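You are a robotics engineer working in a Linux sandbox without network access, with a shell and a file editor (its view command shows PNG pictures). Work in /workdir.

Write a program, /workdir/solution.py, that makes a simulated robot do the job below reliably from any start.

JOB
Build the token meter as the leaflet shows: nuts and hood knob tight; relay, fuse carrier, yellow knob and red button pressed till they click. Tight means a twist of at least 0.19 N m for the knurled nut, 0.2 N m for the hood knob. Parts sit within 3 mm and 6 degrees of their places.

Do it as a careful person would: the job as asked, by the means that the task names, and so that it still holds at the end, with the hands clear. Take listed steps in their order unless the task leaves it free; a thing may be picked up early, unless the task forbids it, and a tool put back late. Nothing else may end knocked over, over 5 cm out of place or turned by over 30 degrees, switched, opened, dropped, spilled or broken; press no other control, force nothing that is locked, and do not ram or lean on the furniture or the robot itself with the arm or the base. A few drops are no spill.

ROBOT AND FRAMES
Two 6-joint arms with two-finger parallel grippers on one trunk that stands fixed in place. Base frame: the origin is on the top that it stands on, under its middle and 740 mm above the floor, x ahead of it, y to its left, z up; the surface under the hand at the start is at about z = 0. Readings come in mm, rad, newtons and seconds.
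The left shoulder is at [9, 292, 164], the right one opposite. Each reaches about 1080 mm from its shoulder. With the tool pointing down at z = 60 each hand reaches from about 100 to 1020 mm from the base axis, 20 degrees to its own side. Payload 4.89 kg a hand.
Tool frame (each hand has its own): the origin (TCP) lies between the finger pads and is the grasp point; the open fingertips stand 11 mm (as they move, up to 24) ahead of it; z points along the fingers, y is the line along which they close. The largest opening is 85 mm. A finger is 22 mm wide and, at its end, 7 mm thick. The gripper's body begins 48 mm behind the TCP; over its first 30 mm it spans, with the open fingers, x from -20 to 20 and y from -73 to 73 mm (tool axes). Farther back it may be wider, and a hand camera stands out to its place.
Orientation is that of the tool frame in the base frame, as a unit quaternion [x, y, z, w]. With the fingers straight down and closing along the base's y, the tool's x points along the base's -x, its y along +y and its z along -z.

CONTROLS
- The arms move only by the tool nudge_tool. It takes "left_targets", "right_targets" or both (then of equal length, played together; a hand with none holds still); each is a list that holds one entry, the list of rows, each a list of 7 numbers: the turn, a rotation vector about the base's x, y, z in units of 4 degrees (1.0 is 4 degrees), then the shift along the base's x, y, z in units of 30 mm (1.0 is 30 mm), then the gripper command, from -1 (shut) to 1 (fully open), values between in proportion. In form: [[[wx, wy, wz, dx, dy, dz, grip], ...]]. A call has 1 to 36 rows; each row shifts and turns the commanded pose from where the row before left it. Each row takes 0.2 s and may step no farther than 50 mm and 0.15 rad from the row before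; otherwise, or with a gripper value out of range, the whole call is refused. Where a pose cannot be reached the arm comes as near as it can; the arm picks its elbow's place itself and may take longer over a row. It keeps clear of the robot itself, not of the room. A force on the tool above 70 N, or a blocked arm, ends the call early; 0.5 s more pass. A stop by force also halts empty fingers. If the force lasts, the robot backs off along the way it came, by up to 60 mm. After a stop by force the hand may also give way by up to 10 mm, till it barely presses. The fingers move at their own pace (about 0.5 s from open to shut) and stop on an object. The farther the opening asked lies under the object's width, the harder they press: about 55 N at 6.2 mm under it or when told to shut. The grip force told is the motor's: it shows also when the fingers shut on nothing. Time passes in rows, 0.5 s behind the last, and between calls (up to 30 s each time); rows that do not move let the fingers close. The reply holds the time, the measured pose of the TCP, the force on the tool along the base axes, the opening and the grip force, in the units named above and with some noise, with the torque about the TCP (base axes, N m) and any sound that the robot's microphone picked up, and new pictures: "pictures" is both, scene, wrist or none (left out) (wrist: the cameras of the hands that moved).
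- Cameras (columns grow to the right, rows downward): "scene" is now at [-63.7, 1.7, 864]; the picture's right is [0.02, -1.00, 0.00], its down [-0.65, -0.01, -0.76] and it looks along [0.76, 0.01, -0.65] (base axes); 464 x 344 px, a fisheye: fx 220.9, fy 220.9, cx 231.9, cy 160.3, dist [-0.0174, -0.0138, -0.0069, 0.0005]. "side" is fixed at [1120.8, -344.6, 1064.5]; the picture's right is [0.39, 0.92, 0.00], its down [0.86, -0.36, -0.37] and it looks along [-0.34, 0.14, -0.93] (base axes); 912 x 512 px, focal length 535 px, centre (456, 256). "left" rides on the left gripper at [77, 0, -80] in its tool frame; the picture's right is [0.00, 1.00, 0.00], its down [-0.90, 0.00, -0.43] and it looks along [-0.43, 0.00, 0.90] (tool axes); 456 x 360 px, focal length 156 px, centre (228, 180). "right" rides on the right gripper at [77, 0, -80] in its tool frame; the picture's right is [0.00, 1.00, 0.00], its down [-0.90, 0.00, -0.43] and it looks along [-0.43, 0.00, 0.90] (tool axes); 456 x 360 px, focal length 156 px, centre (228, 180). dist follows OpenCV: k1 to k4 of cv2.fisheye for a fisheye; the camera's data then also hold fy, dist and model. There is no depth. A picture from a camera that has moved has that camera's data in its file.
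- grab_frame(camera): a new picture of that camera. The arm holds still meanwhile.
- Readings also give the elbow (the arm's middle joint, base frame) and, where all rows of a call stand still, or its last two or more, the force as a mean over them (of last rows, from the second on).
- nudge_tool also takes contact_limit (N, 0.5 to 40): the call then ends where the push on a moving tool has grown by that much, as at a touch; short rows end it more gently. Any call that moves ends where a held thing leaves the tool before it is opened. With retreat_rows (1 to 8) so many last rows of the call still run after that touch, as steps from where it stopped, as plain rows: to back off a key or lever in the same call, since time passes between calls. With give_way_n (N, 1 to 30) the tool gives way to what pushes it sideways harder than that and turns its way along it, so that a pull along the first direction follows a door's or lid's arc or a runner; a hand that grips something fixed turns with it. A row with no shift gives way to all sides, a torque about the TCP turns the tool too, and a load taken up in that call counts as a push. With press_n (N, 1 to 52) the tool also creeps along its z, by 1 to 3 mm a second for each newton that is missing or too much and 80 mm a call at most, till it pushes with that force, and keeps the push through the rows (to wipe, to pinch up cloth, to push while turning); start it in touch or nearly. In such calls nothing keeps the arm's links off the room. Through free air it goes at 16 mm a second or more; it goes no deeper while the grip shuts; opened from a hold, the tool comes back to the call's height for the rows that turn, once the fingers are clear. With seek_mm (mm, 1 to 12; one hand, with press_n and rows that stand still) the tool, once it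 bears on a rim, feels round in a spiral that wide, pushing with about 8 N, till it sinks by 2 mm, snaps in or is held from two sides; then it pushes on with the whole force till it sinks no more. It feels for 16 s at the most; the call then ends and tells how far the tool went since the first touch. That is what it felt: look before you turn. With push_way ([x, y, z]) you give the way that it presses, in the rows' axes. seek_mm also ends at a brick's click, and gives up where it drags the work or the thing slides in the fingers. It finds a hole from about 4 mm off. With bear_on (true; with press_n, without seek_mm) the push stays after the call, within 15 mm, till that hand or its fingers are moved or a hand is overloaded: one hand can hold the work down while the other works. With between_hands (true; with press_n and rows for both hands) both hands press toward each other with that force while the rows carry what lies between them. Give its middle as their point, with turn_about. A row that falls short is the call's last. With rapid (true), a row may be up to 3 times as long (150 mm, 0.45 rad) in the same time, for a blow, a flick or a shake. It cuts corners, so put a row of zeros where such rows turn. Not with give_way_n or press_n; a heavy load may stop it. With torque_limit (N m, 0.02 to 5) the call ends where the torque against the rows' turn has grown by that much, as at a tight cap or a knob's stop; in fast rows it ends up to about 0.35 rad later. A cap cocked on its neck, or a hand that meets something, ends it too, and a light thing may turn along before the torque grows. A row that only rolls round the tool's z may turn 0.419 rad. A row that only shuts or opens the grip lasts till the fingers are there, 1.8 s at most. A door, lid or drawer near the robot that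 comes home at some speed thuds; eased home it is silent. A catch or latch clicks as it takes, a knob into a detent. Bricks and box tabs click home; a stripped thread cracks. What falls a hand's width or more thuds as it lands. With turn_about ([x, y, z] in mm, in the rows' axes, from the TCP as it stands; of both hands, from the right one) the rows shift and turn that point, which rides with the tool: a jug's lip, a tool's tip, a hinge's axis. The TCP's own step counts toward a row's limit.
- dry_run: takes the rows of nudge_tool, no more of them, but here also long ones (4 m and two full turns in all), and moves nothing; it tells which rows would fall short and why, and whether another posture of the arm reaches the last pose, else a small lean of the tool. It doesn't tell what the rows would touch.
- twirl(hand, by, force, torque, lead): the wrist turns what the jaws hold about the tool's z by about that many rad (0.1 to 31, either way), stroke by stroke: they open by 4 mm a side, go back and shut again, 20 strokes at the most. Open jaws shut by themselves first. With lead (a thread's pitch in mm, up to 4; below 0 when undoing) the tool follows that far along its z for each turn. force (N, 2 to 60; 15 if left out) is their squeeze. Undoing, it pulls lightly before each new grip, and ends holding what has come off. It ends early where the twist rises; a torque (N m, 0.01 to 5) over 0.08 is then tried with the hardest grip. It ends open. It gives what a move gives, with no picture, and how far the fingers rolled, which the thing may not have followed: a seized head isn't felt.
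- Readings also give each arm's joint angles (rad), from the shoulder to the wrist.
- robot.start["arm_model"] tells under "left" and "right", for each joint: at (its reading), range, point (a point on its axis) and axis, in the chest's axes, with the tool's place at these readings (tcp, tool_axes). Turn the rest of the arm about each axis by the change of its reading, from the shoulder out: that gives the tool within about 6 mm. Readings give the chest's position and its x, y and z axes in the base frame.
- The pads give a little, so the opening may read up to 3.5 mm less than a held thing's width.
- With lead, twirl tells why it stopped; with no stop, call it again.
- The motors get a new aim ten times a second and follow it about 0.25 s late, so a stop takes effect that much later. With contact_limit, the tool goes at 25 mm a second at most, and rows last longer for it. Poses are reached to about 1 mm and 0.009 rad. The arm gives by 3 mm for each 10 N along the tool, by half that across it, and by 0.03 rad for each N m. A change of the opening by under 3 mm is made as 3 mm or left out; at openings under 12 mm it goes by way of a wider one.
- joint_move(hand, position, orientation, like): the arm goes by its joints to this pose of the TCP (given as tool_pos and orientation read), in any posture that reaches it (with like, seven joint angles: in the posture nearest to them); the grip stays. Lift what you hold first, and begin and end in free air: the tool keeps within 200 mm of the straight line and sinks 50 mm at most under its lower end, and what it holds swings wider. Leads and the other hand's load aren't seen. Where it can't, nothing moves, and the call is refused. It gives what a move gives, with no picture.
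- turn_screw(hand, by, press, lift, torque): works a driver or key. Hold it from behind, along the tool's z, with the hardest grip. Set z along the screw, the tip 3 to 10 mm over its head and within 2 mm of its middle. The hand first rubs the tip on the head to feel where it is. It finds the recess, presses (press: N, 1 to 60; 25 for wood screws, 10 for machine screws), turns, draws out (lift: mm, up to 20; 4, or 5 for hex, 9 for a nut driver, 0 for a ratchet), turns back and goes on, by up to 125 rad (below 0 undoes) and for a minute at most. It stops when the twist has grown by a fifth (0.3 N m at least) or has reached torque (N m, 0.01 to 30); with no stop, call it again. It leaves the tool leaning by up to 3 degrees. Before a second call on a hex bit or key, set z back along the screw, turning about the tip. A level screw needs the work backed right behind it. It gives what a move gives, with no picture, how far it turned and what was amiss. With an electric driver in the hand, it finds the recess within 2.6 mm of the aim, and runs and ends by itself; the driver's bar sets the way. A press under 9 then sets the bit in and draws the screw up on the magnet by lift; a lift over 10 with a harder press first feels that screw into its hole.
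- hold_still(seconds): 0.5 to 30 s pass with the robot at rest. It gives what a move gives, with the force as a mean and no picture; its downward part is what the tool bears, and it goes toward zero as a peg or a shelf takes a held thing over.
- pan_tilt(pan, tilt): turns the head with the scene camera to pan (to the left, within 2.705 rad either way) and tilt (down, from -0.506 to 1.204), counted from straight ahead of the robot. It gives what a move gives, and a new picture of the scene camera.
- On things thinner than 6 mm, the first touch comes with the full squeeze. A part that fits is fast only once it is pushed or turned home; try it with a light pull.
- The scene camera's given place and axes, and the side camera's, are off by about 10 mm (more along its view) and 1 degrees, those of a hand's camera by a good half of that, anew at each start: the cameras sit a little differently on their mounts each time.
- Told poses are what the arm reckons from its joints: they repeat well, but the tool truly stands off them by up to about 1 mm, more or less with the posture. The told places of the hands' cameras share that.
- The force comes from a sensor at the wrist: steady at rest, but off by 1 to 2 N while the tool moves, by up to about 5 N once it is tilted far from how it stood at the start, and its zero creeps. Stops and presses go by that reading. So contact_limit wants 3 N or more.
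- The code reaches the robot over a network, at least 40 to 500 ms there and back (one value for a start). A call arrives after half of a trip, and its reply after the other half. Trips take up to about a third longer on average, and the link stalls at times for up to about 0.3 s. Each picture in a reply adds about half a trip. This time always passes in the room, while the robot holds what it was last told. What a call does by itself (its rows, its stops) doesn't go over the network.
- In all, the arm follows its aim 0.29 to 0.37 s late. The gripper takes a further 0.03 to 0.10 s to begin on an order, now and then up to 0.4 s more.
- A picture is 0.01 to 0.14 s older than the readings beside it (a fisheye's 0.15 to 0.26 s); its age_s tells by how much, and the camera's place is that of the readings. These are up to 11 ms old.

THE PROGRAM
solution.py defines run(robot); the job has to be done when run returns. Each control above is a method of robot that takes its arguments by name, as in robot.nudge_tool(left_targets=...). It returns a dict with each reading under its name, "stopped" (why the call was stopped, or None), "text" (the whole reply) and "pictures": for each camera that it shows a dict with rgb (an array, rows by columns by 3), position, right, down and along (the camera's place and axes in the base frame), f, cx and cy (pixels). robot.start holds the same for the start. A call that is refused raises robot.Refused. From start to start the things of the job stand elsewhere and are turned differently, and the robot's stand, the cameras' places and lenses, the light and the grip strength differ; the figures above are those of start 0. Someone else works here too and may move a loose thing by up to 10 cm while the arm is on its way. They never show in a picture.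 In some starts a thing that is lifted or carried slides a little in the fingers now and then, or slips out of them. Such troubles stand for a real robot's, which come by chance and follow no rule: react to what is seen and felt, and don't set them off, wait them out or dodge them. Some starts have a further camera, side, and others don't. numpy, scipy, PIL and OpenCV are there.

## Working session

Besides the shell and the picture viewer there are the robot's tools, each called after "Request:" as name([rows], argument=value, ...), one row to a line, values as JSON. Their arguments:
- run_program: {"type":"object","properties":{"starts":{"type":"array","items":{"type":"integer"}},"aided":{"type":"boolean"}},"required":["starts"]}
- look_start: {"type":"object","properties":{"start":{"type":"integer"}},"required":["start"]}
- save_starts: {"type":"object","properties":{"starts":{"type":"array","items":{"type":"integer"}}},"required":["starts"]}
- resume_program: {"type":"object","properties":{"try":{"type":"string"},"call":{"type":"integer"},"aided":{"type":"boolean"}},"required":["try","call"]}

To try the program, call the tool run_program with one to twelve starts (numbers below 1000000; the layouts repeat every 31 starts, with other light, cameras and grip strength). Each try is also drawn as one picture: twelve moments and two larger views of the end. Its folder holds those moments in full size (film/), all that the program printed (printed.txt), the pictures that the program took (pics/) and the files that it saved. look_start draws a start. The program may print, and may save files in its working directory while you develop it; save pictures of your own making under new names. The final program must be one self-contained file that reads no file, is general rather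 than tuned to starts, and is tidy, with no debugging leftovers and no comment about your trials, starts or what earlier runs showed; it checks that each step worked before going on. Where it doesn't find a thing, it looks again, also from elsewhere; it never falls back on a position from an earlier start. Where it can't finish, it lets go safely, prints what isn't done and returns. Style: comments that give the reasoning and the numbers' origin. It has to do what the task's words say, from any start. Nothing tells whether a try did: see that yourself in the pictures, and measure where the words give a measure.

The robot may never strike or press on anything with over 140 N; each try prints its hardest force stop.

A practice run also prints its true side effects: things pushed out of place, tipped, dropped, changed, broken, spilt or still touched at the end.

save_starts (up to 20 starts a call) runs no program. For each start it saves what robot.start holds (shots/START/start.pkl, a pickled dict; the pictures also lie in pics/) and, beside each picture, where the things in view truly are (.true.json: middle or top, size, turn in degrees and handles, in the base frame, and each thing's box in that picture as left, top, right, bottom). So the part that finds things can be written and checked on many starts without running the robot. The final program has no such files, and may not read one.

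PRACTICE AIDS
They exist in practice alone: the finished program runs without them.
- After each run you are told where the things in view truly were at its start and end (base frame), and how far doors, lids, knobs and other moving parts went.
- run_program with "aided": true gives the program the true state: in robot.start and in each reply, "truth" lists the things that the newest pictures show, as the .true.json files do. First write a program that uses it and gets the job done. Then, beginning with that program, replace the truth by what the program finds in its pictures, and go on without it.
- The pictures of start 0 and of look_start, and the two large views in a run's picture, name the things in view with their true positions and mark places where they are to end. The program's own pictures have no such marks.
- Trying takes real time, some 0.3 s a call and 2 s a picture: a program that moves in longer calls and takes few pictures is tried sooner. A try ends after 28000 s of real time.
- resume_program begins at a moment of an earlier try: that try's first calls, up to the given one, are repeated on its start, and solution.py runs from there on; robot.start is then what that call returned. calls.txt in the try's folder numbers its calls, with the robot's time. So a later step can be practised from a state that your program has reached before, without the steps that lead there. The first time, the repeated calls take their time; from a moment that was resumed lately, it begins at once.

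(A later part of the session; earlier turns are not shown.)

Request:
run_program(starts=[116,117,118,119], aided=true)

```text
start 116: the program ran to its end; ended at 4188 s after 838 calls; force stops 0; side effects: none; picture: runs/022_start116/film.png
truly, at the start (base frame, mm): timer board middle [924.0, -445.0, 13.0], turned 106.0 degrees; transformer middle [770.0, -613.0, 16.0], turned -91.0 degrees; token track middle [613.0, -549.0, 12.0], turned 26.0 degrees; gauge rail middle [768.0, -469.0, 6.0], turned -13.0 degrees; round magnet middle [827.0, -405.0, 9.0], turned -178.0 degrees; track cover middle [921.0, -174.0, 9.0], turned 89.0 degrees; cash cup middle [909.0, -545.0, 20.0], turned 2.0 degrees; meter hood middle [780.0, 73.0, 41.0], turned -3.0 degrees; relay middle [885.0, -698.0, 10.0], turned 136.0 degrees; fuse carrier middle [659.0, -474.0, 6.0], turned 9.0 degrees; knurled nut middle [893.0, -57.0, 8.0], turned -15.0 degrees; knurled nut middle [958.0, 35.0, 8.0], turned 5.0 degrees; hood knob middle [635.0, -58.0, 9.0], turned -153.0 degrees; minutes knob middle [954.0, -317.0, 9.0], turned -148.0 degrees; return button middle [867.0, 210.0, 9.0], turned -28.0 degrees; meter leaflet middle [465.0, -267.0, 133.0], turned 93.0 degrees
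truly, at the end (base frame, mm): timer board middle [642.0, -334.0, 15.0], turned -1.0 degrees; transformer middle [770.0, -613.0, 16.0], turned -91.0 degrees; token track middle [613.0, -549.0, 12.0], turned 26.0 degrees; gauge rail middle [768.0, -469.0, 6.0], turned -13.0 degrees; round magnet middle [827.0, -405.0, 9.0], turned -178.0 degrees; track cover middle [921.0, -174.0, 9.0], turned 89.0 degrees; cash cup middle [909.0, -545.0, 20.0], turned 2.0 degrees; meter hood middle [780.0, 73.0, 41.0], turned -3.0 degrees; relay middle [885.0, -698.0, 10.0], turned 136.0 degrees; fuse carrier middle [659.0, -474.0, 6.0], turned 9.0 degrees; knurled nut middle [785.0, -70.0, 8.0], turned 60.0 degrees; knurled nut middle [958.0, 35.0, 8.0], turned 5.0 degrees; hood knob middle [635.0, -58.0, 9.0], turned -153.0 degrees; minutes knob middle [734.0, -428.0, 9.0], turned -166.0 degrees; return button middle [700.0, -41.0, 9.0], turned 52.0 degrees; meter leaflet middle [465.0, -267.0, 133.0], turned 93.0 degrees
timer board: the timer board is not where it was seen
GAVE UP the timer board could not be fitted
The token meter is built.

start 117: the program ran to its end; ended at 633 s after 154 calls; force stops 0; side effects: none; picture: runs/022_start117/film.png
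truly, at the start (base frame, mm): timer board middle [712.0, -533.0, 13.0], turned -86.0 degrees; transformer middle [653.0, -357.0, 16.0], turned -13.0 degrees; token track middle [896.0, -468.0, 12.0], turned -25.0 degrees; gauge rail middle [935.0, -385.0, 6.0], turned 70.0 degrees; round magnet middle [678.0, -203.0, 9.0], turned -77.0 degrees; track cover middle [937.0, -290.0, 9.0], turned 179.0 degrees; cash cup middle [938.0, -599.0, 20.0], turned 97.0 degrees; meter hood middle [744.0, 96.0, 41.0], turned 87.0 degrees; relay middle [828.0, -611.0, 10.0], turned -134.0 degrees; fuse carrier middle [747.0, -450.0, 6.0], turned 1.0 degrees; knurled nut middle [901.0, -224.0, 8.0], turned 107.0 degrees; knurled nut middle [882.0, 63.0, 8.0], turned -91.0 degrees; hood knob middle [937.0, 161.0, 9.0], turned -172.0 degrees; minutes knob middle [592.0, -592.0, 9.0], turned 155.0 degrees; return button middle [904.0, -164.0, 9.0], turned 23.0 degrees; meter leaflet middle [512.0, -254.0, 133.0], turned 91.0 degrees
truly, at the end (base frame, mm): timer board middle [710.0, -532.0, 13.0], turned -86.0 degrees; transformer middle [653.0, -357.0, 16.0], turned -13.0 degrees; token track middle [896.0, -468.0, 12.0], turned -25.0 degrees; gauge rail middle [935.0, -385.0, 6.0], turned 70.0 degrees; round magnet middle [678.0, -203.0, 9.0], turned -77.0 degrees; track cover middle [937.0, -290.0, 9.0], turned 179.0 degrees; cash cup middle [938.0, -599.0, 20.0], turned 97.0 degrees; meter hood middle [744.0, 96.0, 41.0], turned 87.0 degrees; relay middle [828.0, -611.0, 10.0], turned -134.0 degrees; fuse carrier middle [747.0, -450.0, 6.0], turned 1.0 degrees; knurled nut middle [901.0, -224.0, 8.0], turned 107.0 degrees; knurled nut middle [882.0, 63.0, 8.0], turned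 -91.0 degrees; hood knob middle [937.0, 161.0, 9.0], turned -172.0 degrees; minutes knob middle [792.0, -519.0, 9.0], turned 180.0 degrees; return button middle [819.0, -71.0, 9.0], turned 128.0 degrees; meter leaflet middle [512.0, -254.0, 133.0], turned 91.0 degrees
The token meter is built.

start 118: the program ran to its end; ended at 2290 s after 464 calls; force stops 0; side effects: none; picture: runs/022_start118/film.png
truly, at the start (base frame, mm): timer board middle [643.0, -484.0, 13.0], turned -18.0 degrees; transformer middle [595.0, -576.0, 16.0], turned 2.0 degrees; token track middle [875.0, -428.0, 12.0], turned 163.0 degrees; gauge rail middle [929.0, -317.0, 6.0], turned -74.0 degrees; round magnet middle [908.0, -268.0, 9.0], turned 165.0 degrees; track cover middle [956.0, -111.0, 9.0], turned 92.0 degrees; cash cup middle [887.0, -579.0, 20.0], turned -25.0 degrees; meter hood middle [811.0, 132.0, 41.0], turned -54.0 degrees; relay middle [768.0, -435.0, 10.0], turned 134.0 degrees; fuse carrier middle [674.0, -349.0, 6.0], turned 107.0 degrees; knurled nut middle [989.0, 50.0, 8.0], turned -79.0 degrees; knurled nut middle [979.0, -212.0, 8.0], turned -127.0 degrees; hood knob middle [813.0, -73.0, 9.0], turned -61.0 degrees; minutes knob middle [682.0, -562.0, 9.0], turned -142.0 degrees; return button middle [873.0, -95.0, 9.0], turned -54.0 degrees; meter leaflet middle [502.0, -219.0, 133.0], turned 87.0 degrees
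truly, at the end (base frame, mm): timer board middle [643.0, -484.0, 13.0], turned -18.0 degrees; transformer middle [595.0, -576.0, 16.0], turned 2.0 degrees; token track middle [875.0, -428.0, 12.0], turned 163.0 degrees; gauge rail middle [929.0, -317.0, 6.0], turned -74.0 degrees; round magnet middle [667.0, -250.0, 9.0], turned -120.0 degrees; track cover middle [1000.0, -45.0, 9.0], turned 118.0 degrees; cash cup middle [848.0, -609.0, 20.0], turned -30.0 degrees; meter hood middle [810.0, 131.0, 41.0], turned -54.0 degrees; relay middle [768.0, -435.0, 10.0], turned 134.0 degrees; fuse carrier middle [674.0, -349.0, 6.0], turned 107.0 degrees; knurled nut middle [989.0, 50.0, 8.0], turned -79.0 degrees; knurled nut middle [979.0, -212.0, 8.0], turned -127.0 degrees; hood knob middle [813.0, -73.0, 9.0], turned -61.0 degrees; minutes knob middle [668.0, -431.0, 9.0], turned -129.0 degrees; return button middle [873.0, -95.0, 9.0], turned -54.0 degrees
yellow knob: the part slipped out of the right hand
track cover: the fingers closed to 16.5 mm on the track cover
track cover: no hand can bring the track cover to its place
track cover: no hand can bring the track cover to its place
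track cover: no hand can bring the track cover to its place
track cover: no hand can bring the track cover to its place
track cover: no hand can bring the track cover to its place
track cover: no hand can bring the track cover to its place
track cover: no hand can bring the track cover to its place
GAVE UP the track cover could not be fitted
gauge rail: the gauge rail is not where it was seen
gauge rail: the fingers closed to 0.0 mm on the gauge rail
gauge rail: no hand can bring the gauge rail to its place
gauge rail: no hand can bring the gauge rail to its place
gauge rail: no hand can bring the gauge rail to its place
gauge rail: no hand can bring the gauge rail to its place
gauge rail: no hand can bring the gauge rail to its place
gauge rail: no hand can bring the gauge rail to its place
GAVE UP the gauge rail could not be fitted
The token meter is built.

start 119: the simulator could not run this start; take another
```

```bash
cd /workdir; for s in 116 117 118; do echo == $s; grep -E 'FLIP|identify|TROUBLE|GAVE|TRUTH|hole \[ ?-?[0-9]|plan |set down' runs/022_start$s/log.txt | sed -E 's/np.float64\(([^)]*)\)/\1/g; s/ +/ /g; s/(False|True) ([0-9.]+) \[.*/\1 \2/' | cut -c1-125 | head -75; done
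```

```text
== 116
[19] FLIP red button
[21] plan red button left 0 18 False 10.0
[32] set down 0.16
[36] plan red button right 0 18 True 10.0
[37] NO FLIP
[45] hole [ 0.01 -0.01 0.01 0.02]
[45] identify red button 2.14 [700.48 -40.84 0.04 0. -0. -26.51] [0. 0. 1.]
[45] plan red button right 0 18 True 10.0
[45] FLIP righted red button
[46] TRUTH [('return button', [700.0, -41.0, 9.0], 0)]
[46] FLIP knurled nut
[47] plan knurled nut right 15 24.8 False 10.0
[58] set down -0.44
[61] plan knurled nut right 0 24.8 True 10.0
[62] NO FLIP
[70] identify knurled nut 2.19 [784.99 -70.54 -0.15 0. -0. -46.65] [0. 0. 1.]
[70] plan knurled nut right 0 24.8 True 10.0
[70] FLIP righted knurled nut
[71] TRUTH [('knurled nut', [785.0, -70.0, 8.0], 0)]
[71] FLIP timer board
[72] plan timer board right 5 42 False 10.0
[83] set down 0.38
[86] plan timer board right 0 42 True 10.0
[100] set down 1.09
[103] FLIP second [-1. 0. -0.] [-1. 0. 0.]
[104] FLIP trouble the timer board is not where it was seen
[113] identify timer board 1.97 [ 837.47 -514.21 0.04 -0. -0. 87.39] [ 0. 0. -1.]
[113] plan timer board right 38 80.0 False 10.0
[124] set down 0.19
[129] plan timer board right 45 80.0 False 10.0
[131] TROUBLE the timer board is not where it was seen
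[145] identify timer board 1.69 [ 640.78 -378.12 -4.38 -17.81 19.9 81.88] [ 0. -1. 0.]
[145] plan timer board right 6 80.0 False 10
[156] set down 0.18
[166] identify timer board 1.69 [ 638.72 -347.23 -4.3 -20.13 18.65 91.65] [ 0. -1. 0.]
[166] plan timer board right 5 80.0 False 10
[177] set down 0.12
[187] identify timer board 1.66 [ 642.54 -342.77 -4.22 -18.99 19.23 88.08] [ 0. -1. 0.]
[187] plan timer board right 6 80.0 False 10
[198] set down 0.24
[208] identify timer board 1.69 [ 637.18 -347.01 -4.35 -20.51 18.47 93.18] [ 0. -1. 0.]
[208] plan timer board right 5 80.0 False 10
[221] set down 0.72
[231] identify timer board 1.61 [ 639.87 -346.45 -4.68 -18.84 18.8 88.13] [ 0. -1. 0.]
[231] plan timer board right 9 80.0 False 10
[242] set down -0.56
[252] identify timer board 1.66 [ 639.82 -345.96 -4.2 -19.27 19.3 86.88] [ 0. -1. 0.]
[252] plan timer board right 5 80.0 False 10
[264] set down -0.27
[274] identify timer board 1.62 [ 643.12 -340.5 -4.39 -19.68 19.19 89.61] [ 0. -1. 0.]
[274] plan timer board right 5 80.0 False 10
[285] set down 0.5
[295] identify timer board 1.67 [ 639.64 -349.82 -4.31 -19.33 19.08 89.97] [ 0. -1. 0.]
[295] plan timer board right 6 80.0 False 10
[306] set down 0.12
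[316] identify timer board 1.71 [ 642.58 -345.53 -4.07 -18.76 19.7 85.38] [ 0. -1. 0.]
[316] plan timer board right 5 80.0 False 10
[327] set down 0.74
[337] identify timer board 1.71 [ 643.92 -345.33 -4.48 -18.89 19.26 87. ] [ 0. -1. 0.]
[337] plan timer board right 6 80.0 False 10
[348] set down -0.09
[358] identify timer board 1.71 [ 639.18 -350.96 -4.4 -20.82 17.99 95.6 ] [ 0. -1. 0.]
[358] plan timer board right 6 80.0 False 10
[368] set down 0.08
[378] identify timer board 1.7 [ 640.15 -349.99 -4.18 -19.98 18.4 93.45] [ 0. -1. 0.]
[378] plan timer board right 9 80.0 False 10
[389] set down 0.18
[399] identify timer board 1.71 [ 641.64 -348.88 -4.14 -20.6 18.55 92.34] [ 0. -1. 0.]
[399] plan timer board right 5 80.0 False 10
[410] set down 0.13
[420] identify timer board 1.65 [ 642.98 -346.48 -4.52 -19.12 19.16 88.63] [ 0. -1. 0.]
[420] plan timer board right 6 80.0 False 10
[432] set down -0.53
[442] identify timer board 1.71 [ 643.3 -347.13 -4.14 -18.16 19.93 84.42] [ 0. -1. 0.]
[442] plan timer board right 5 80.0 False 10
== 117
[19] FLIP red button
[20] plan red button right 5 18 False 10.0
[31] set down -0.15
[34] plan red button right 0 18 True 10.0
[35] NO FLIP
[43] hole [ 0.02 -0. 0. 0.03]
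[43] identify red button 2.08 [819.19 -70.37 -0.08 0. -0. -32.12] [0. 0. 1.]
[43] plan red button right 0 18 True 10.0
[43] FLIP righted red button
[44] TRUTH [('return button', [819.0, -71.0, 9.0], 0)]
[44] FLIP knurled nut
[45] plan knurled nut right 0 24.8 True 10.0
[46] NO FLIP
[54] identify knurled nut 2.27 [ 900.94 -223.24 -0.08 -0. 0. -116.99] [0. 0. 1.]
[54] plan knurled nut right 0 24.8 True 10.0
[54] FLIP righted knurled nut
[55] TRUTH [('knurled nut', [901.0, -224.0, 8.0], 0)]
[55] FLIP timer board
[56] plan timer board right 0 42 True 10.0
[65] FLIP trouble the fingers closed to 32.5 mm on the timer board
[74] identify timer board 1.71 [ 710.27 -531.25 -0.25 0. 0. -86.5 ] [0. 0. 1.]
[74] plan timer board right 0 42 True 10.0
[74] FLIP righted timer board
[75] TRUTH [('timer board', [710.0, -532.0, 13.0], 0)]
[75] FLIP yellow knob
[76] plan yellow knob right 0 24.4 True 10.0
[88] set down -0.26
[91] FLIP second [ 1. -0. -0.] [1. 0. 0.]
[102] set down 0.52
[112] hole [0.86 0.87 0.93 0.91]
[112] identify yellow knob 2.13 [ 583.07 -577.02 0.28 0. 0. -12.1 ] [ 0. 0. -1.]
[112] plan yellow knob right 45 24.4 False 10.0
[123] set down -0.33
[126] plan yellow knob right 45 24.4 False 10.0
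[137] set down 1.04
[140] plan yellow knob right 0 24.4 True 10.0
[140] FLIP righted yellow knob
[141] TRUTH [('minutes knob', [792.0, -519.0, 9.0], 0)]
[141] FLIP magnet
[142] plan magnet right 0 14 True 10.0
[143] NO FLIP
[151] identify magnet 1.97 [ 678. -202.31 -0.1 0. 0. -166.56] [0. 0. 1.]
[151] plan magnet right 0 14 True 10.0
[151] FLIP righted magnet
[152] TRUTH [('round magnet', [678.0, -203.0, 9.0], 0)]
== 118
[19] FLIP yellow knob
[20] plan yellow knob right 0 24.4 True 10.0
[31] set down 1.06
[34] FLIP second [1. 0. 0.] [1. 0. 0.]
[45] set down 0.86
[55] hole [0.89 0.85 0.94 0.94]
[55] identify yellow knob 2.1 [ 670.43 -581.49 0.05 0. 0. 119.93] [ 0. 0. -1.]
[55] plan yellow knob right 45 24.4 False 10.0
[63] TROUBLE the part slipped out of the right hand
[77] hole [0.88 0.86 0.92 0.93]
[77] identify yellow knob 2.09 [ 670.3 -568.03 0. -0. 0. 42.06] [ 0. 0. -1.]
[77] plan yellow knob right 45 24.4 False 10.0
[89] set down 0.29
[92] plan yellow knob right 45 24.4 False 10.0
[104] set down 0.68
[107] plan yellow knob right 0 24.4 True 10.0
[107] FLIP righted yellow knob
[108] TRUTH [('minutes knob', [668.0, -431.0, 9.0], 0)]
[108] FLIP magnet
[109] plan magnet right 0 14 True 10.0
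[122] set down -0.18
[125] FLIP second [ 0. 1. -0.] [ 0. 1. -0.]
[136] set down -0.0
[146] identify magnet 2.0 [ 789.22 -521.61 -0.14 0. -0. -1.5 ] [ 0. 0. -1.]
[146] plan magnet right 38 14.0 False 10.0
[159] set down 2.44
[162] plan magnet right 45 14.0 False 10.0
[173] set down 0.96
[176] plan magnet right 0 14 True 10.0
[176] FLIP righted magnet
[177] TRUTH [('round magnet', [667.0, -250.0, 9.0], 0)]
[177] FLIP cash cup
[179] plan cash cup right 0 44 True 10.0
[191] set down -1.71
[194] FLIP second [1. 0. 0.] [1. 0. 0.]
[204] set down 0.05
[214] identify cash cup 2.03 [ 849.34 -609.75 -0.16 0. 0. 150.13] [0. 0. 1.]
[214] plan cash cup right 0 44 True 10.0
[214] FLIP righted cash cup
[215] TRUTH [('cash cup', [848.0, -609.0, 20.0], 180)]
[215] FLIP track cover
[216] plan track cover right 25 28 False 10.0
[225] TROUBLE the fingers closed to 16.5 mm on the track cover
[239] identify track cover 1.42 [1000.35 -44.98 -0.21 0. -0. -62.44] [0. 0. 1.]
[239] TROUBLE no hand can bring the track cover to its place
[253] identify track cover 1.55 [1001.05 -44.93 -1.98 3.19 -1.75 -62.14] [0. 0. 1.]
[253] TROUBLE no hand can bring the track cover to its place
[267] identify track cover 1.62 [1000.78 -44.8 -1.99 3.25 -1.26 -62.47] [0. 0. 1.]
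[267] TROUBLE no hand can bring the track cover to its place
[267] FLIP trouble the track cover could not be fitted
[276] identify track cover 1.54 [1000.23 -45.41 -0.21 0. -0. -62.78] [0. 0. 1.]
[276] TROUBLE no hand can bring the track cover to its place
[290] identify track cover 1.57 [1000.36 -45.45 -0.26 -0. -0. 117.43] [0. 0. 1.]
[290] TROUBLE no hand can bring the track cover to its place
[304] identify track cover 1.63 [1001.04 -44.91 -1.91 3.11 -1.64 -62.31] [0. 0. 1.]
[304] TROUBLE no hand can bring the track cover to its place
[318] identify track cover 1.48 [1000.43 -45.54 -0.27 -0. -0. 117.56] [0. 0. 1.]
[318] TROUBLE no hand can bring the track cover to its place
[318] GAVE UP the track cover could not be fitted
[320] TRUTH [('track cover', [1000.0, -45.0, 9.0], 0)]
[320] FLIP hood knob
[321] plan hood knob right 0 26.6 True 10.0
[322] NO FLIP
[330] hole [0.01 0.03 0.01 0.02]
[330] identify hood knob 2.22 [813.73 -73.73 -0.05 0. 0. 18.17] [0. 0. 1.]
[330] plan hood knob right 0 26.6 True 10.0
[330] FLIP righted hood knob
[331] TRUTH [('hood knob', [813.0, -73.0, 9.0], 0)]
[331] FLIP gauge rail
[332] plan gauge rail left 25 36 False 10.0
[335] TROUBLE the gauge rail is not where it was seen
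[353] identify gauge rail 1.22 [988.82 48.67 6.51 0.5 34.14 -24.19] [0. 0. 1.]
[353] plan gauge rail left 27 12.0 False 5
[362] TROUBLE the fingers closed to 0.0 mm on the gauge rail
[380] identify gauge rail 1.2 [984.74 56.64 13.36 37.35 2.04 5.48] [0. 1. 0.]
```

```bash
cd /workdir && ls && wc -l src/*.py && cat build.py
```

```text
build.py
dev
pics
runs
shots
solution.py
src
src_ctx3
src_ctx4
src_ctx5
src_ctx6
src_ctx8
start0
summ.py
   100 src/m1_geometry.py
   230 src/m2_parts.py
   166 src/m3_edges.py
   190 src/m4_planning.py
   260 src/m5_grasps.py
   132 src/m6_hand.py
   218 src/m6a_colour.py
   249 src/m7_bench.py
   508 src/m8_job.py
  2053 total
import glob,sys,re
mode=sys.argv[1]
src=''.join(open(f).read() for f in sorted(glob.glob('/workdir/src/m*.py')))
if mode=='final':
    src=''.join(l for l in src.splitlines(True) if not l.rstrip().endswith('#D'))
else:
    src+=open('/workdir/dev/hooks.py').read()
    for f in sys.argv[2:]: src+='\n'+open('/workdir/dev/'+f).read()
compile(src,'solution.py','exec')
open('/workdir/solution.py','w').write(src)
print(len(src.splitlines()),'lines')
```

```bash
cd /workdir && cat src/m1_geometry.py src/m2_parts.py
```

```text
"""Builds the token meter in the leaflet's order, guided by the hand cameras and the wrist forces.

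Lengths are in mm, angles in degrees, forces in N. A pose is a 4 x 4 matrix.
"""
import contextlib
import dataclasses
import functools
import itertools
import math
import re

import cv2
import numpy as np
from scipy.spatial.transform import Rotation


class Trouble(Exception):
    """A step did not work out. The message says what was seen or felt."""


class Slipped(Trouble):
    """The part fell out of the fingers."""


# ---------------------------------------------------------------- geometry

def pose(position=(0, 0, 0), axes=np.eye(3)):
    T = np.eye(4)
    T[:3, :3], T[:3, 3] = axes, position
    return T


def turn(axis, angle):
    return pose(axes=Rotation.from_euler(axis, angle, degrees=True).as_matrix())


def shift(x=0.0, y=0.0, z=0.0):
    return pose((x, y, z))


def flat(x, y, yaw=0.0, z=0.0):
    return shift(x, y, z) @ turn('z', yaw)


def nudged(T, step):
    """T shifted along its own axes by step[:3] and turned about them by step[3:]."""
    return T @ pose(step[:3], Rotation.from_rotvec(np.radians(step[3:])).as_matrix())


def change(A, B):
    """The step by which A is nudged to B."""
    T = inv(A) @ B
    return np.r_[T[:3, 3], Rotation.from_matrix(T[:3, :3]).as_rotvec(degrees=True)]


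def inv(T):
    return np.linalg.inv(T)


def apply(T, points):
    return np.asarray(points, float) @ T[:3, :3].T + T[:3, 3]


def unit(v):
    return v / np.maximum(np.linalg.norm(v, axis=-1, keepdims=True), 1e-9)


def yaw_of(T):
    return math.degrees(math.atan2(T[1, 0], T[0, 0]))


def apart(A, B):
    """Distance and angle between two poses."""
    return (np.linalg.norm(A[:3, 3] - B[:3, 3]),
            math.degrees(Rotation.from_matrix(A[:3, :3].T @ B[:3, :3]).magnitude()))


def box(x, y, size_x, size_y, z0, z1):
    """An upright box, as its lowest and its highest corner."""
    return (x - size_x / 2, y - size_y / 2, z0, x + size_x / 2, y + size_y / 2, z1)


def loop(x, y, size_x, size_y, z):
    """The four sides of a level rectangle."""
    corners = [(x + i * size_x / 2, y + j * size_y / 2, z)
               for i, j in ((-1, -1), (1, -1), (1, 1), (-1, 1))]
    return [(corners[k - 1], corners[k]) for k in range(4)]


def box_lines(b):
    outline = ((b[0] + b[3]) / 2, (b[1] + b[4]) / 2, b[3] - b[0], b[4] - b[1])
    low, high = loop(*outline, b[2]), loop(*outline, b[5])
    return low + high + [(a[0], c[0]) for a, c in zip(low, high)]


def walls(x, y, size_x, size_y, thick, z0, z1):
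    """The four boxes that make an open frame."""
    dx, dy = (size_x - thick) / 2, (size_y - thick) / 2
    return ([box(x + s * dx, y, thick, size_y, z0, z1) for s in (-1, 1)]
            + [box(x, y + s * dy, size_x, thick, z0, z1) for s in (-1, 1)])


# ---------------------------------------------------------------- the parts

class Shape:
    """What a camera can see of a thing.

    boxes and upright rods (x, y, radius, z0, z1) are solids with sharp edges; fill are boxes that
    only hide; lines and level rings (x, y, radius, z) are further edges.
    """

    def __init__(self, boxes=(), rods=(), lines=(), rings=(), fill=()):
        self.boxes = np.array([*boxes, *fill], float).reshape(-1, 6)
        self.rods = np.array(rods, float).reshape(-1, 5)
        self.lines = np.array([*(line for b in boxes for line in box_lines(b)), *lines], float)
        self.rings = [*rings, *((x, y, r, z) for x, y, r, *ends in rods for z in ends)]

    def edges(self, eye, spacing):
        """Points along the edges as seen from eye, and the edges' directions there."""
        lines = list(self.lines)
        for x, y, r, *ends in self.rods:
            d = eye[:2] - (x, y)
            if np.hypot(*d) > 1.2 * r:
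                for s in (-1, 1):
                    a = math.atan2(d[1], d[0]) + s * math.acos(r / np.hypot(*d))
                    lines.append(np.array([(x + r * math.cos(a), y + r * math.sin(a), z)
                                           for z in ends]))
        points, tangents = [], []
        for a, b in lines:
            count = round(np.linalg.norm(b - a) / spacing)
            points.append(np.linspace(a, b, count + 2)[1:-1])
            tangents.append(np.tile(unit(b - a), (count, 1)))
        for x, y, r, z in self.rings:
            a = np.linspace(0, 2 * np.pi, max(8, round(2 * np.pi * r / spacing)), endpoint=False)
            points.append(np.c_[x + r * np.cos(a), y + r * np.sin(a), 0 * a + z])
            tangents.append(np.c_[-np.sin(a), np.cos(a), 0 * a])
        return np.vstack(points), np.vstack(tangents)

    def depths(self, eye, rays, grow=0.0):
        """After how many of its lengths each ray meets each solid, grown by that much."""
        rays = np.where(np.abs(rays) < 1e-9, 1e-9, rays)[:, None]
        a, b = (self.boxes[:, :3] - grow - eye) / rays, (self.boxes[:, 3:] + grow - eye) / rays
        centres = self.rods[:, :2] - eye[:2]
        level = (rays[..., :2] ** 2).sum(-1)
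        middle = (rays[..., :2] * centres).sum(-1) / level
        miss = ((centres ** 2).sum(-1) - (self.rods[:, 2] + grow) ** 2) / level
        half = np.sqrt(np.maximum(middle ** 2 - miss, 0))
        c, d = ((self.rods[:, k] + s * grow - eye[2]) / rays[..., 2] for k, s in ((3, -1), (4, 1)))
        enter = np.c_[np.minimum(a, b).max(-1), np.maximum(middle - half, np.minimum(c, d))]
        leave = np.c_[np.maximum(a, b).min(-1), np.minimum(middle + half, np.maximum(c, d))]
        return np.where(np.maximum(enter, 0) < leave, enter, np.inf)

    def hides(self, eye, points, grow=-0.15):
        """Whether the solids stand between the eye and each point."""
        return (self.depths(eye, points - eye, grow) < 1).any(-1)


@dataclasses.dataclass(frozen=True)
class Grip:
    """Fingers that close along an axis of the part, with their tips so high above its foot."""
    axis: str
    width: float
    tips: float
    x: float = 0.0
    y: float = 0.0


@dataclasses.dataclass(eq=False)
class Kind:
    """A kind of part. Its frame lies in the middle of its foot, as it stands in the meter."""
    name: str
    paints: tuple           # that of the shape's first solid, and that of the others
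    size: tuple
    shape: Shape
    grips: tuple = ()       # the first one leaves room for the fingers inside the meter
    turns: tuple = (0, 180)  # yaws at which it is the same
    bulk: list = None       # boxes to keep clear of

    def __post_init__(self):
        self.bulk = self.bulk or [box(0, 0, *self.size[:2], 0, self.size[2])]

    def coats(self):
        """Each paint with boxes round the solids that wear it."""
        rods = [box(x, y, 2 * r, 2 * r, *ends) for x, y, r, *ends in self.shape.rods]
        solids = [*self.shape.boxes, *rods]
        return zip(self.paints, (solids[:1], solids[1:]))


def block(name, paint, size, tips):
    """A plug-in block with a lead-in bevel round its foot."""
    x, y, z = size
    lines = loop(0, 0, x - 2.4, y - 2.4, 0)
    return Kind(name, (paint, paint), size, Shape([box(0, 0, x, y, 1.2, z)], lines=lines),
                (Grip('x', x, tips), Grip('y', y, tips)))


def cylinder(name, paint, width, tips=5):
    """A round part, 18 mm high."""
    return Kind(name, (paint, paint), (width, width, 18), Shape(rods=[(0, 0, width / 2, 0, 18)]),
                (Grip('y', width, tips),), ROUND)


ROUND = tuple(range(0, 360, 15))
STUDS = ((15, 30), (95, 46))
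SHAFT, POST, ROD = (-88, 0), (-25, 0), (100, -3)
RIMS = ((-90, -42, 40.4, 34.4), (-45, -42, 24.2, 30.2), (-8, -42, 16.2, 28.2))
STANDOFFS = ((-104, 56), (-36, 56), (-104, 24), (-36, 24))
PEGS = [box(i * 115.3, j * 70.2, 5.6, 5.6, 8, 19.6) for i in (-1, 1) for j in (-1, 1)]

PLATE = Kind('back plate', ('grey', 'grey'), (248, 158, 8), Shape(
    [box(0, 0, 248, 158, 0, 8), *PEGS],
    [(*at, 4.15, 8, 16) for at in STANDOFFS] + [(*at, 1.8, 16, 22.5) for at in STANDOFFS[:3]]
    + [(*at, 3, 8, 48) for at in STUDS]
    + [(*SHAFT, 6.6, 8, 16), (*SHAFT, 3, 16, 84), (*POST, 3.7, 8, 64), (*POST, 3, 64, 82),
       (*ROD, 6.2, 8, 14), (*ROD, 3, 14, 84)],
    [line for x, y, a, b in RIMS
     for line in box_lines(box(x, y, a, b, 8, 16)) + loop(x, y, a - 3, b - 3, 16)],
    fill=[wall for rim in RIMS for wall in walls(*rim, 1.5, 8, 16)]),
    turns=(0,),
    bulk=[box(0, 0, 248, 158, 0, 8), *PEGS, *(box(*rim, 0, 16) for rim in RIMS),
          *(box(*at, 8, 8, 0, 22) for at in STANDOFFS), *(box(*at, 8, 8, 0, 50) for at in STUDS),
          *(box(*at, 8, 8, 0, 86) for at in (SHAFT, POST, ROD))])

TRANSFORMER = Kind('transformer', ('black', 'yellow'), (36, 30, 32), Shape(
    [box(0, 0, 36, 30, 0, 26)], lines=loop(0, 0, 18, 29.5, 32),
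    fill=[box(0, 0, 18, 29.5, 26, 31.5)]), (Grip('x', 36, 11), Grip('y', 30, 14)))
BOARD = Kind('timer board', ('green', 'black'), (80, 44, 26), Shape(
    [box(0, 0, 80, 44, 0, 2), box(0, 0, 41, 21, 2, 26), box(-31.3, 0, 9, 14, 2, 4)],
    [(31, -5, 2.5, 2, 11), (31, -13, 2.5, 2, 11)],
    rings=[(x + 70, y - 40, 2.8, 2) for x, y in STANDOFFS[:3]]),
    (Grip('x', 42, 13), Grip('y', 21, 10)), (0,),
    [box(0, 0, 80, 44, 0, 3), box(0, 0, 42, 21, 0, 26), box(31, -9, 5, 13, 0, 11)])
RELAY = block('relay', 'blue', (20, 26, 32), 19)
FUSE = block('fuse carrier', 'red', (12, 24, 30), 16)
BLOCKS = (RELAY, FUSE)
TRACK = Kind('token track', ('white', 'white'), (100, 42, 24), Shape(
    [box(0, 0, 60, 42, 0, 12), box(-40, 0, 20, 42, 0, 24), box(40, 0, 20, 42, 0, 24)],
    [(-18, -12, 2, 12, 19), (4, -12, 2, 12, 19)],
    rings=[(-40, -8, 3.5, 24), (40, 8, 3.5, 24), (12, 9, 7.5, 12)]),
    (Grip('y', 42, 2), Grip('x', 20, 14, 40), Grip('x', 20, 14, -40)), (0,),
    [box(0, 0, 100, 42, 0, 12), box(-40, 0, 20, 42, 0, 24), box(40, 0, 20, 42, 0, 24),
     box(-18, -12, 4, 4, 12, 19), box(4, -12, 4, 4, 12, 19)])
MAGNET = cylinder('magnet', 'black', 14, 8.5)
RAIL = Kind('gauge rail', ('brass', 'brass'), (36, 12, 11), Shape(
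    [box(0, 0, 36, 12, 0, 11)], rings=[(x, 0, 2.4, z) for x in (-11, 11) for z in (0, 11)]),
    (Grip('y', 12, 2), Grip('x', 36, 2)))
COVER = Kind('track cover', ('orange', 'orange'), (100, 42, 18), Shape(
    [box(0, 0, 28, 12, 4, 18)], lines=loop(0, 0, 100, 42, 4),
    rings=[(-40, -8, 3.5, 4), (40, 8, 3.5, 4)]),
    (Grip('y', 12, 6), Grip('x', 28, 6)),
    bulk=[box(0, 0, 100, 42, 0, 4), box(0, 0, 28, 12, 0, 18)])
NUT = Kind('knurled nut', ('black', 'brass'), (24.8, 24.8, 15), Shape(
    rods=[(0, 0, 3.4, -0.1, 15.1), (0, 0, 12.2, 6, 15), (0, 0, 7, 0, 6)]),
    (Grip('y', 24.8, 7),), ROUND, [box(0, 0, 24.8, 24.8, 6, 15), box(0, 0, 14, 14, 0, 6)])
CUP = Kind('cash cup', ('green', 'green'), (80, 44, 40), Shape(
    lines=box_lines(box(0, 0, 80, 44, 0, 40)) + loop(0, 0, 76, 40, 40),
    fill=[box(0, 0, 80, 44, 0, 2), *walls(0, 0, 80, 44, 2, 0, 40)]),
    (Grip('y', 44, 15), Grip('y', 44, 26), Grip('x', 80, 24)))
HOOD = Kind('hood', ('beige', 'grey'), (244, 154, 81), Shape(
    [box(0, 0, 244, 154, 0, 61), box(36, 0, 28, 54, 61, 81)],
    lines=loop(-70, 40, 50, 28, 61) + loop(36, 0, 4.8, 29.5, 81),
    rings=[(*at, 4.5, 61) for at in (SHAFT, POST, ROD)]),
    (Grip('x', 30, 63, 36),), (0,), [box(0, 0, 244, 154, 0, 61), box(36, 0, 30, 56, 0, 81)])
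HOOD_KNOB = cylinder('hood knob', 'black', 26.6)
BUTTON = cylinder('red button', 'red', 18)
MINUTES_KNOB = cylinder('yellow knob', 'yellow', 24.4)
KNOBS = (HOOD_KNOB, BUTTON, MINUTES_KNOB)

# The leaflet is an A3 board that leans back by 30 degrees from the front edge of a flat foot.
LEAFLET_BOARD = shift(97, 0, 7) @ turn('y', -30)
LEAFLET = Kind('leaflet', ('grey', 'grey'), (198, 420, 265), Shape(
    [box(0, 0, 198, 420, 0, 5)],
    lines=[apply(LEAFLET_BOARD @ turn('y', -90), side) for side in loop(148.5, 0, 297, 420, 0)],
    fill=[box(91 - 0.577 * z, 0, 12, 412, z - 16, z) for z in range(18, 265, 20)]),
    turns=(0,), bulk=[box(0, 0, 198, 420, 0, 6), box(-25, 0, 120, 256, 0, 90)])

# A charger with four tall handsets stands before the trunk. The boxes are 100 mm wider than it
# is, since the robot does not always stand at the same place along the table.
FURNITURE = [box(140, -15, 200, 360, 0, 125), box(192, -15, 40, 324, 0, 242),
             box(185, 42, 50, 210, 0, 292)]


@dataclasses.dataclass(eq=False)
class Thing:
    kind: Kind
    pose: np.ndarray
    fitted: bool = False
    lost: bool = False   # it may lie any way up, somewhere near that pose

    def solids(self, spare=0):
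        board = [(shift(z=spare) @ self.pose @ LEAFLET_BOARD, [box(-1, 0, 6, 424, 0, 298)])]
        return [(self.pose, self.kind.bulk), *(board if self.kind is LEAFLET else [])]

    def middle(self):
        return apply(self.pose, (0, 0, self.kind.size[2] / 2))


@dataclasses.dataclass
class Step:
    """A part and its place in the frame of its base.

    The part is clear of its seat when it is entry above that place. Lowered gently, it has found
    the seat if it comes nearer than engaged; on the seat's rim it stops at least 2 mm higher.
    """
    kind: Kind
    place: np.ndarray
    entry: float
    engaged: float = 2.5
    finish: str = 'set'
    base: Kind = PLATE


# The leaflet's order. The magnet goes before the rail, which would leave the fingers no room.
STEPS = [
    Step(TRANSFORMER, shift(-90, -42, 8), 8),
    Step(BOARD, shift(-70, 40, 16), 8),
    Step(RELAY, shift(-45, -42, 8), 9, 10.5, 'click'),
    Step(FUSE, shift(-8, -42, 8), 9, 10.5, 'click'),
    Step(TRACK, shift(55, 38, 8), 41),
    Step(MAGNET, shift(12, 9, 5), 7, base=TRACK),
    Step(RAIL, shift(-7, -12, 12), 8, base=TRACK),
    Step(COVER, shift(55, 38, 32), 17),
    Step(NUT, shift(*STUDS[0], 36), 12, 8, 'screw'),
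    Step(NUT, shift(*STUDS[1], 36), 12, 8, 'screw'),
    Step(CUP, shift(62, -42, 8), 5, 2),
    Step(HOOD, shift(0, 0, 8), 20),
    Step(HOOD_KNOB, shift(*POST, 69), 13, 7.6, 'screw'),
    Step(BUTTON, shift(*ROD, 71), 13, 9.5, 'click'),
    Step(MINUTES_KNOB, shift(*SHAFT, 71), 13, 9.5, 'click'),
]
```

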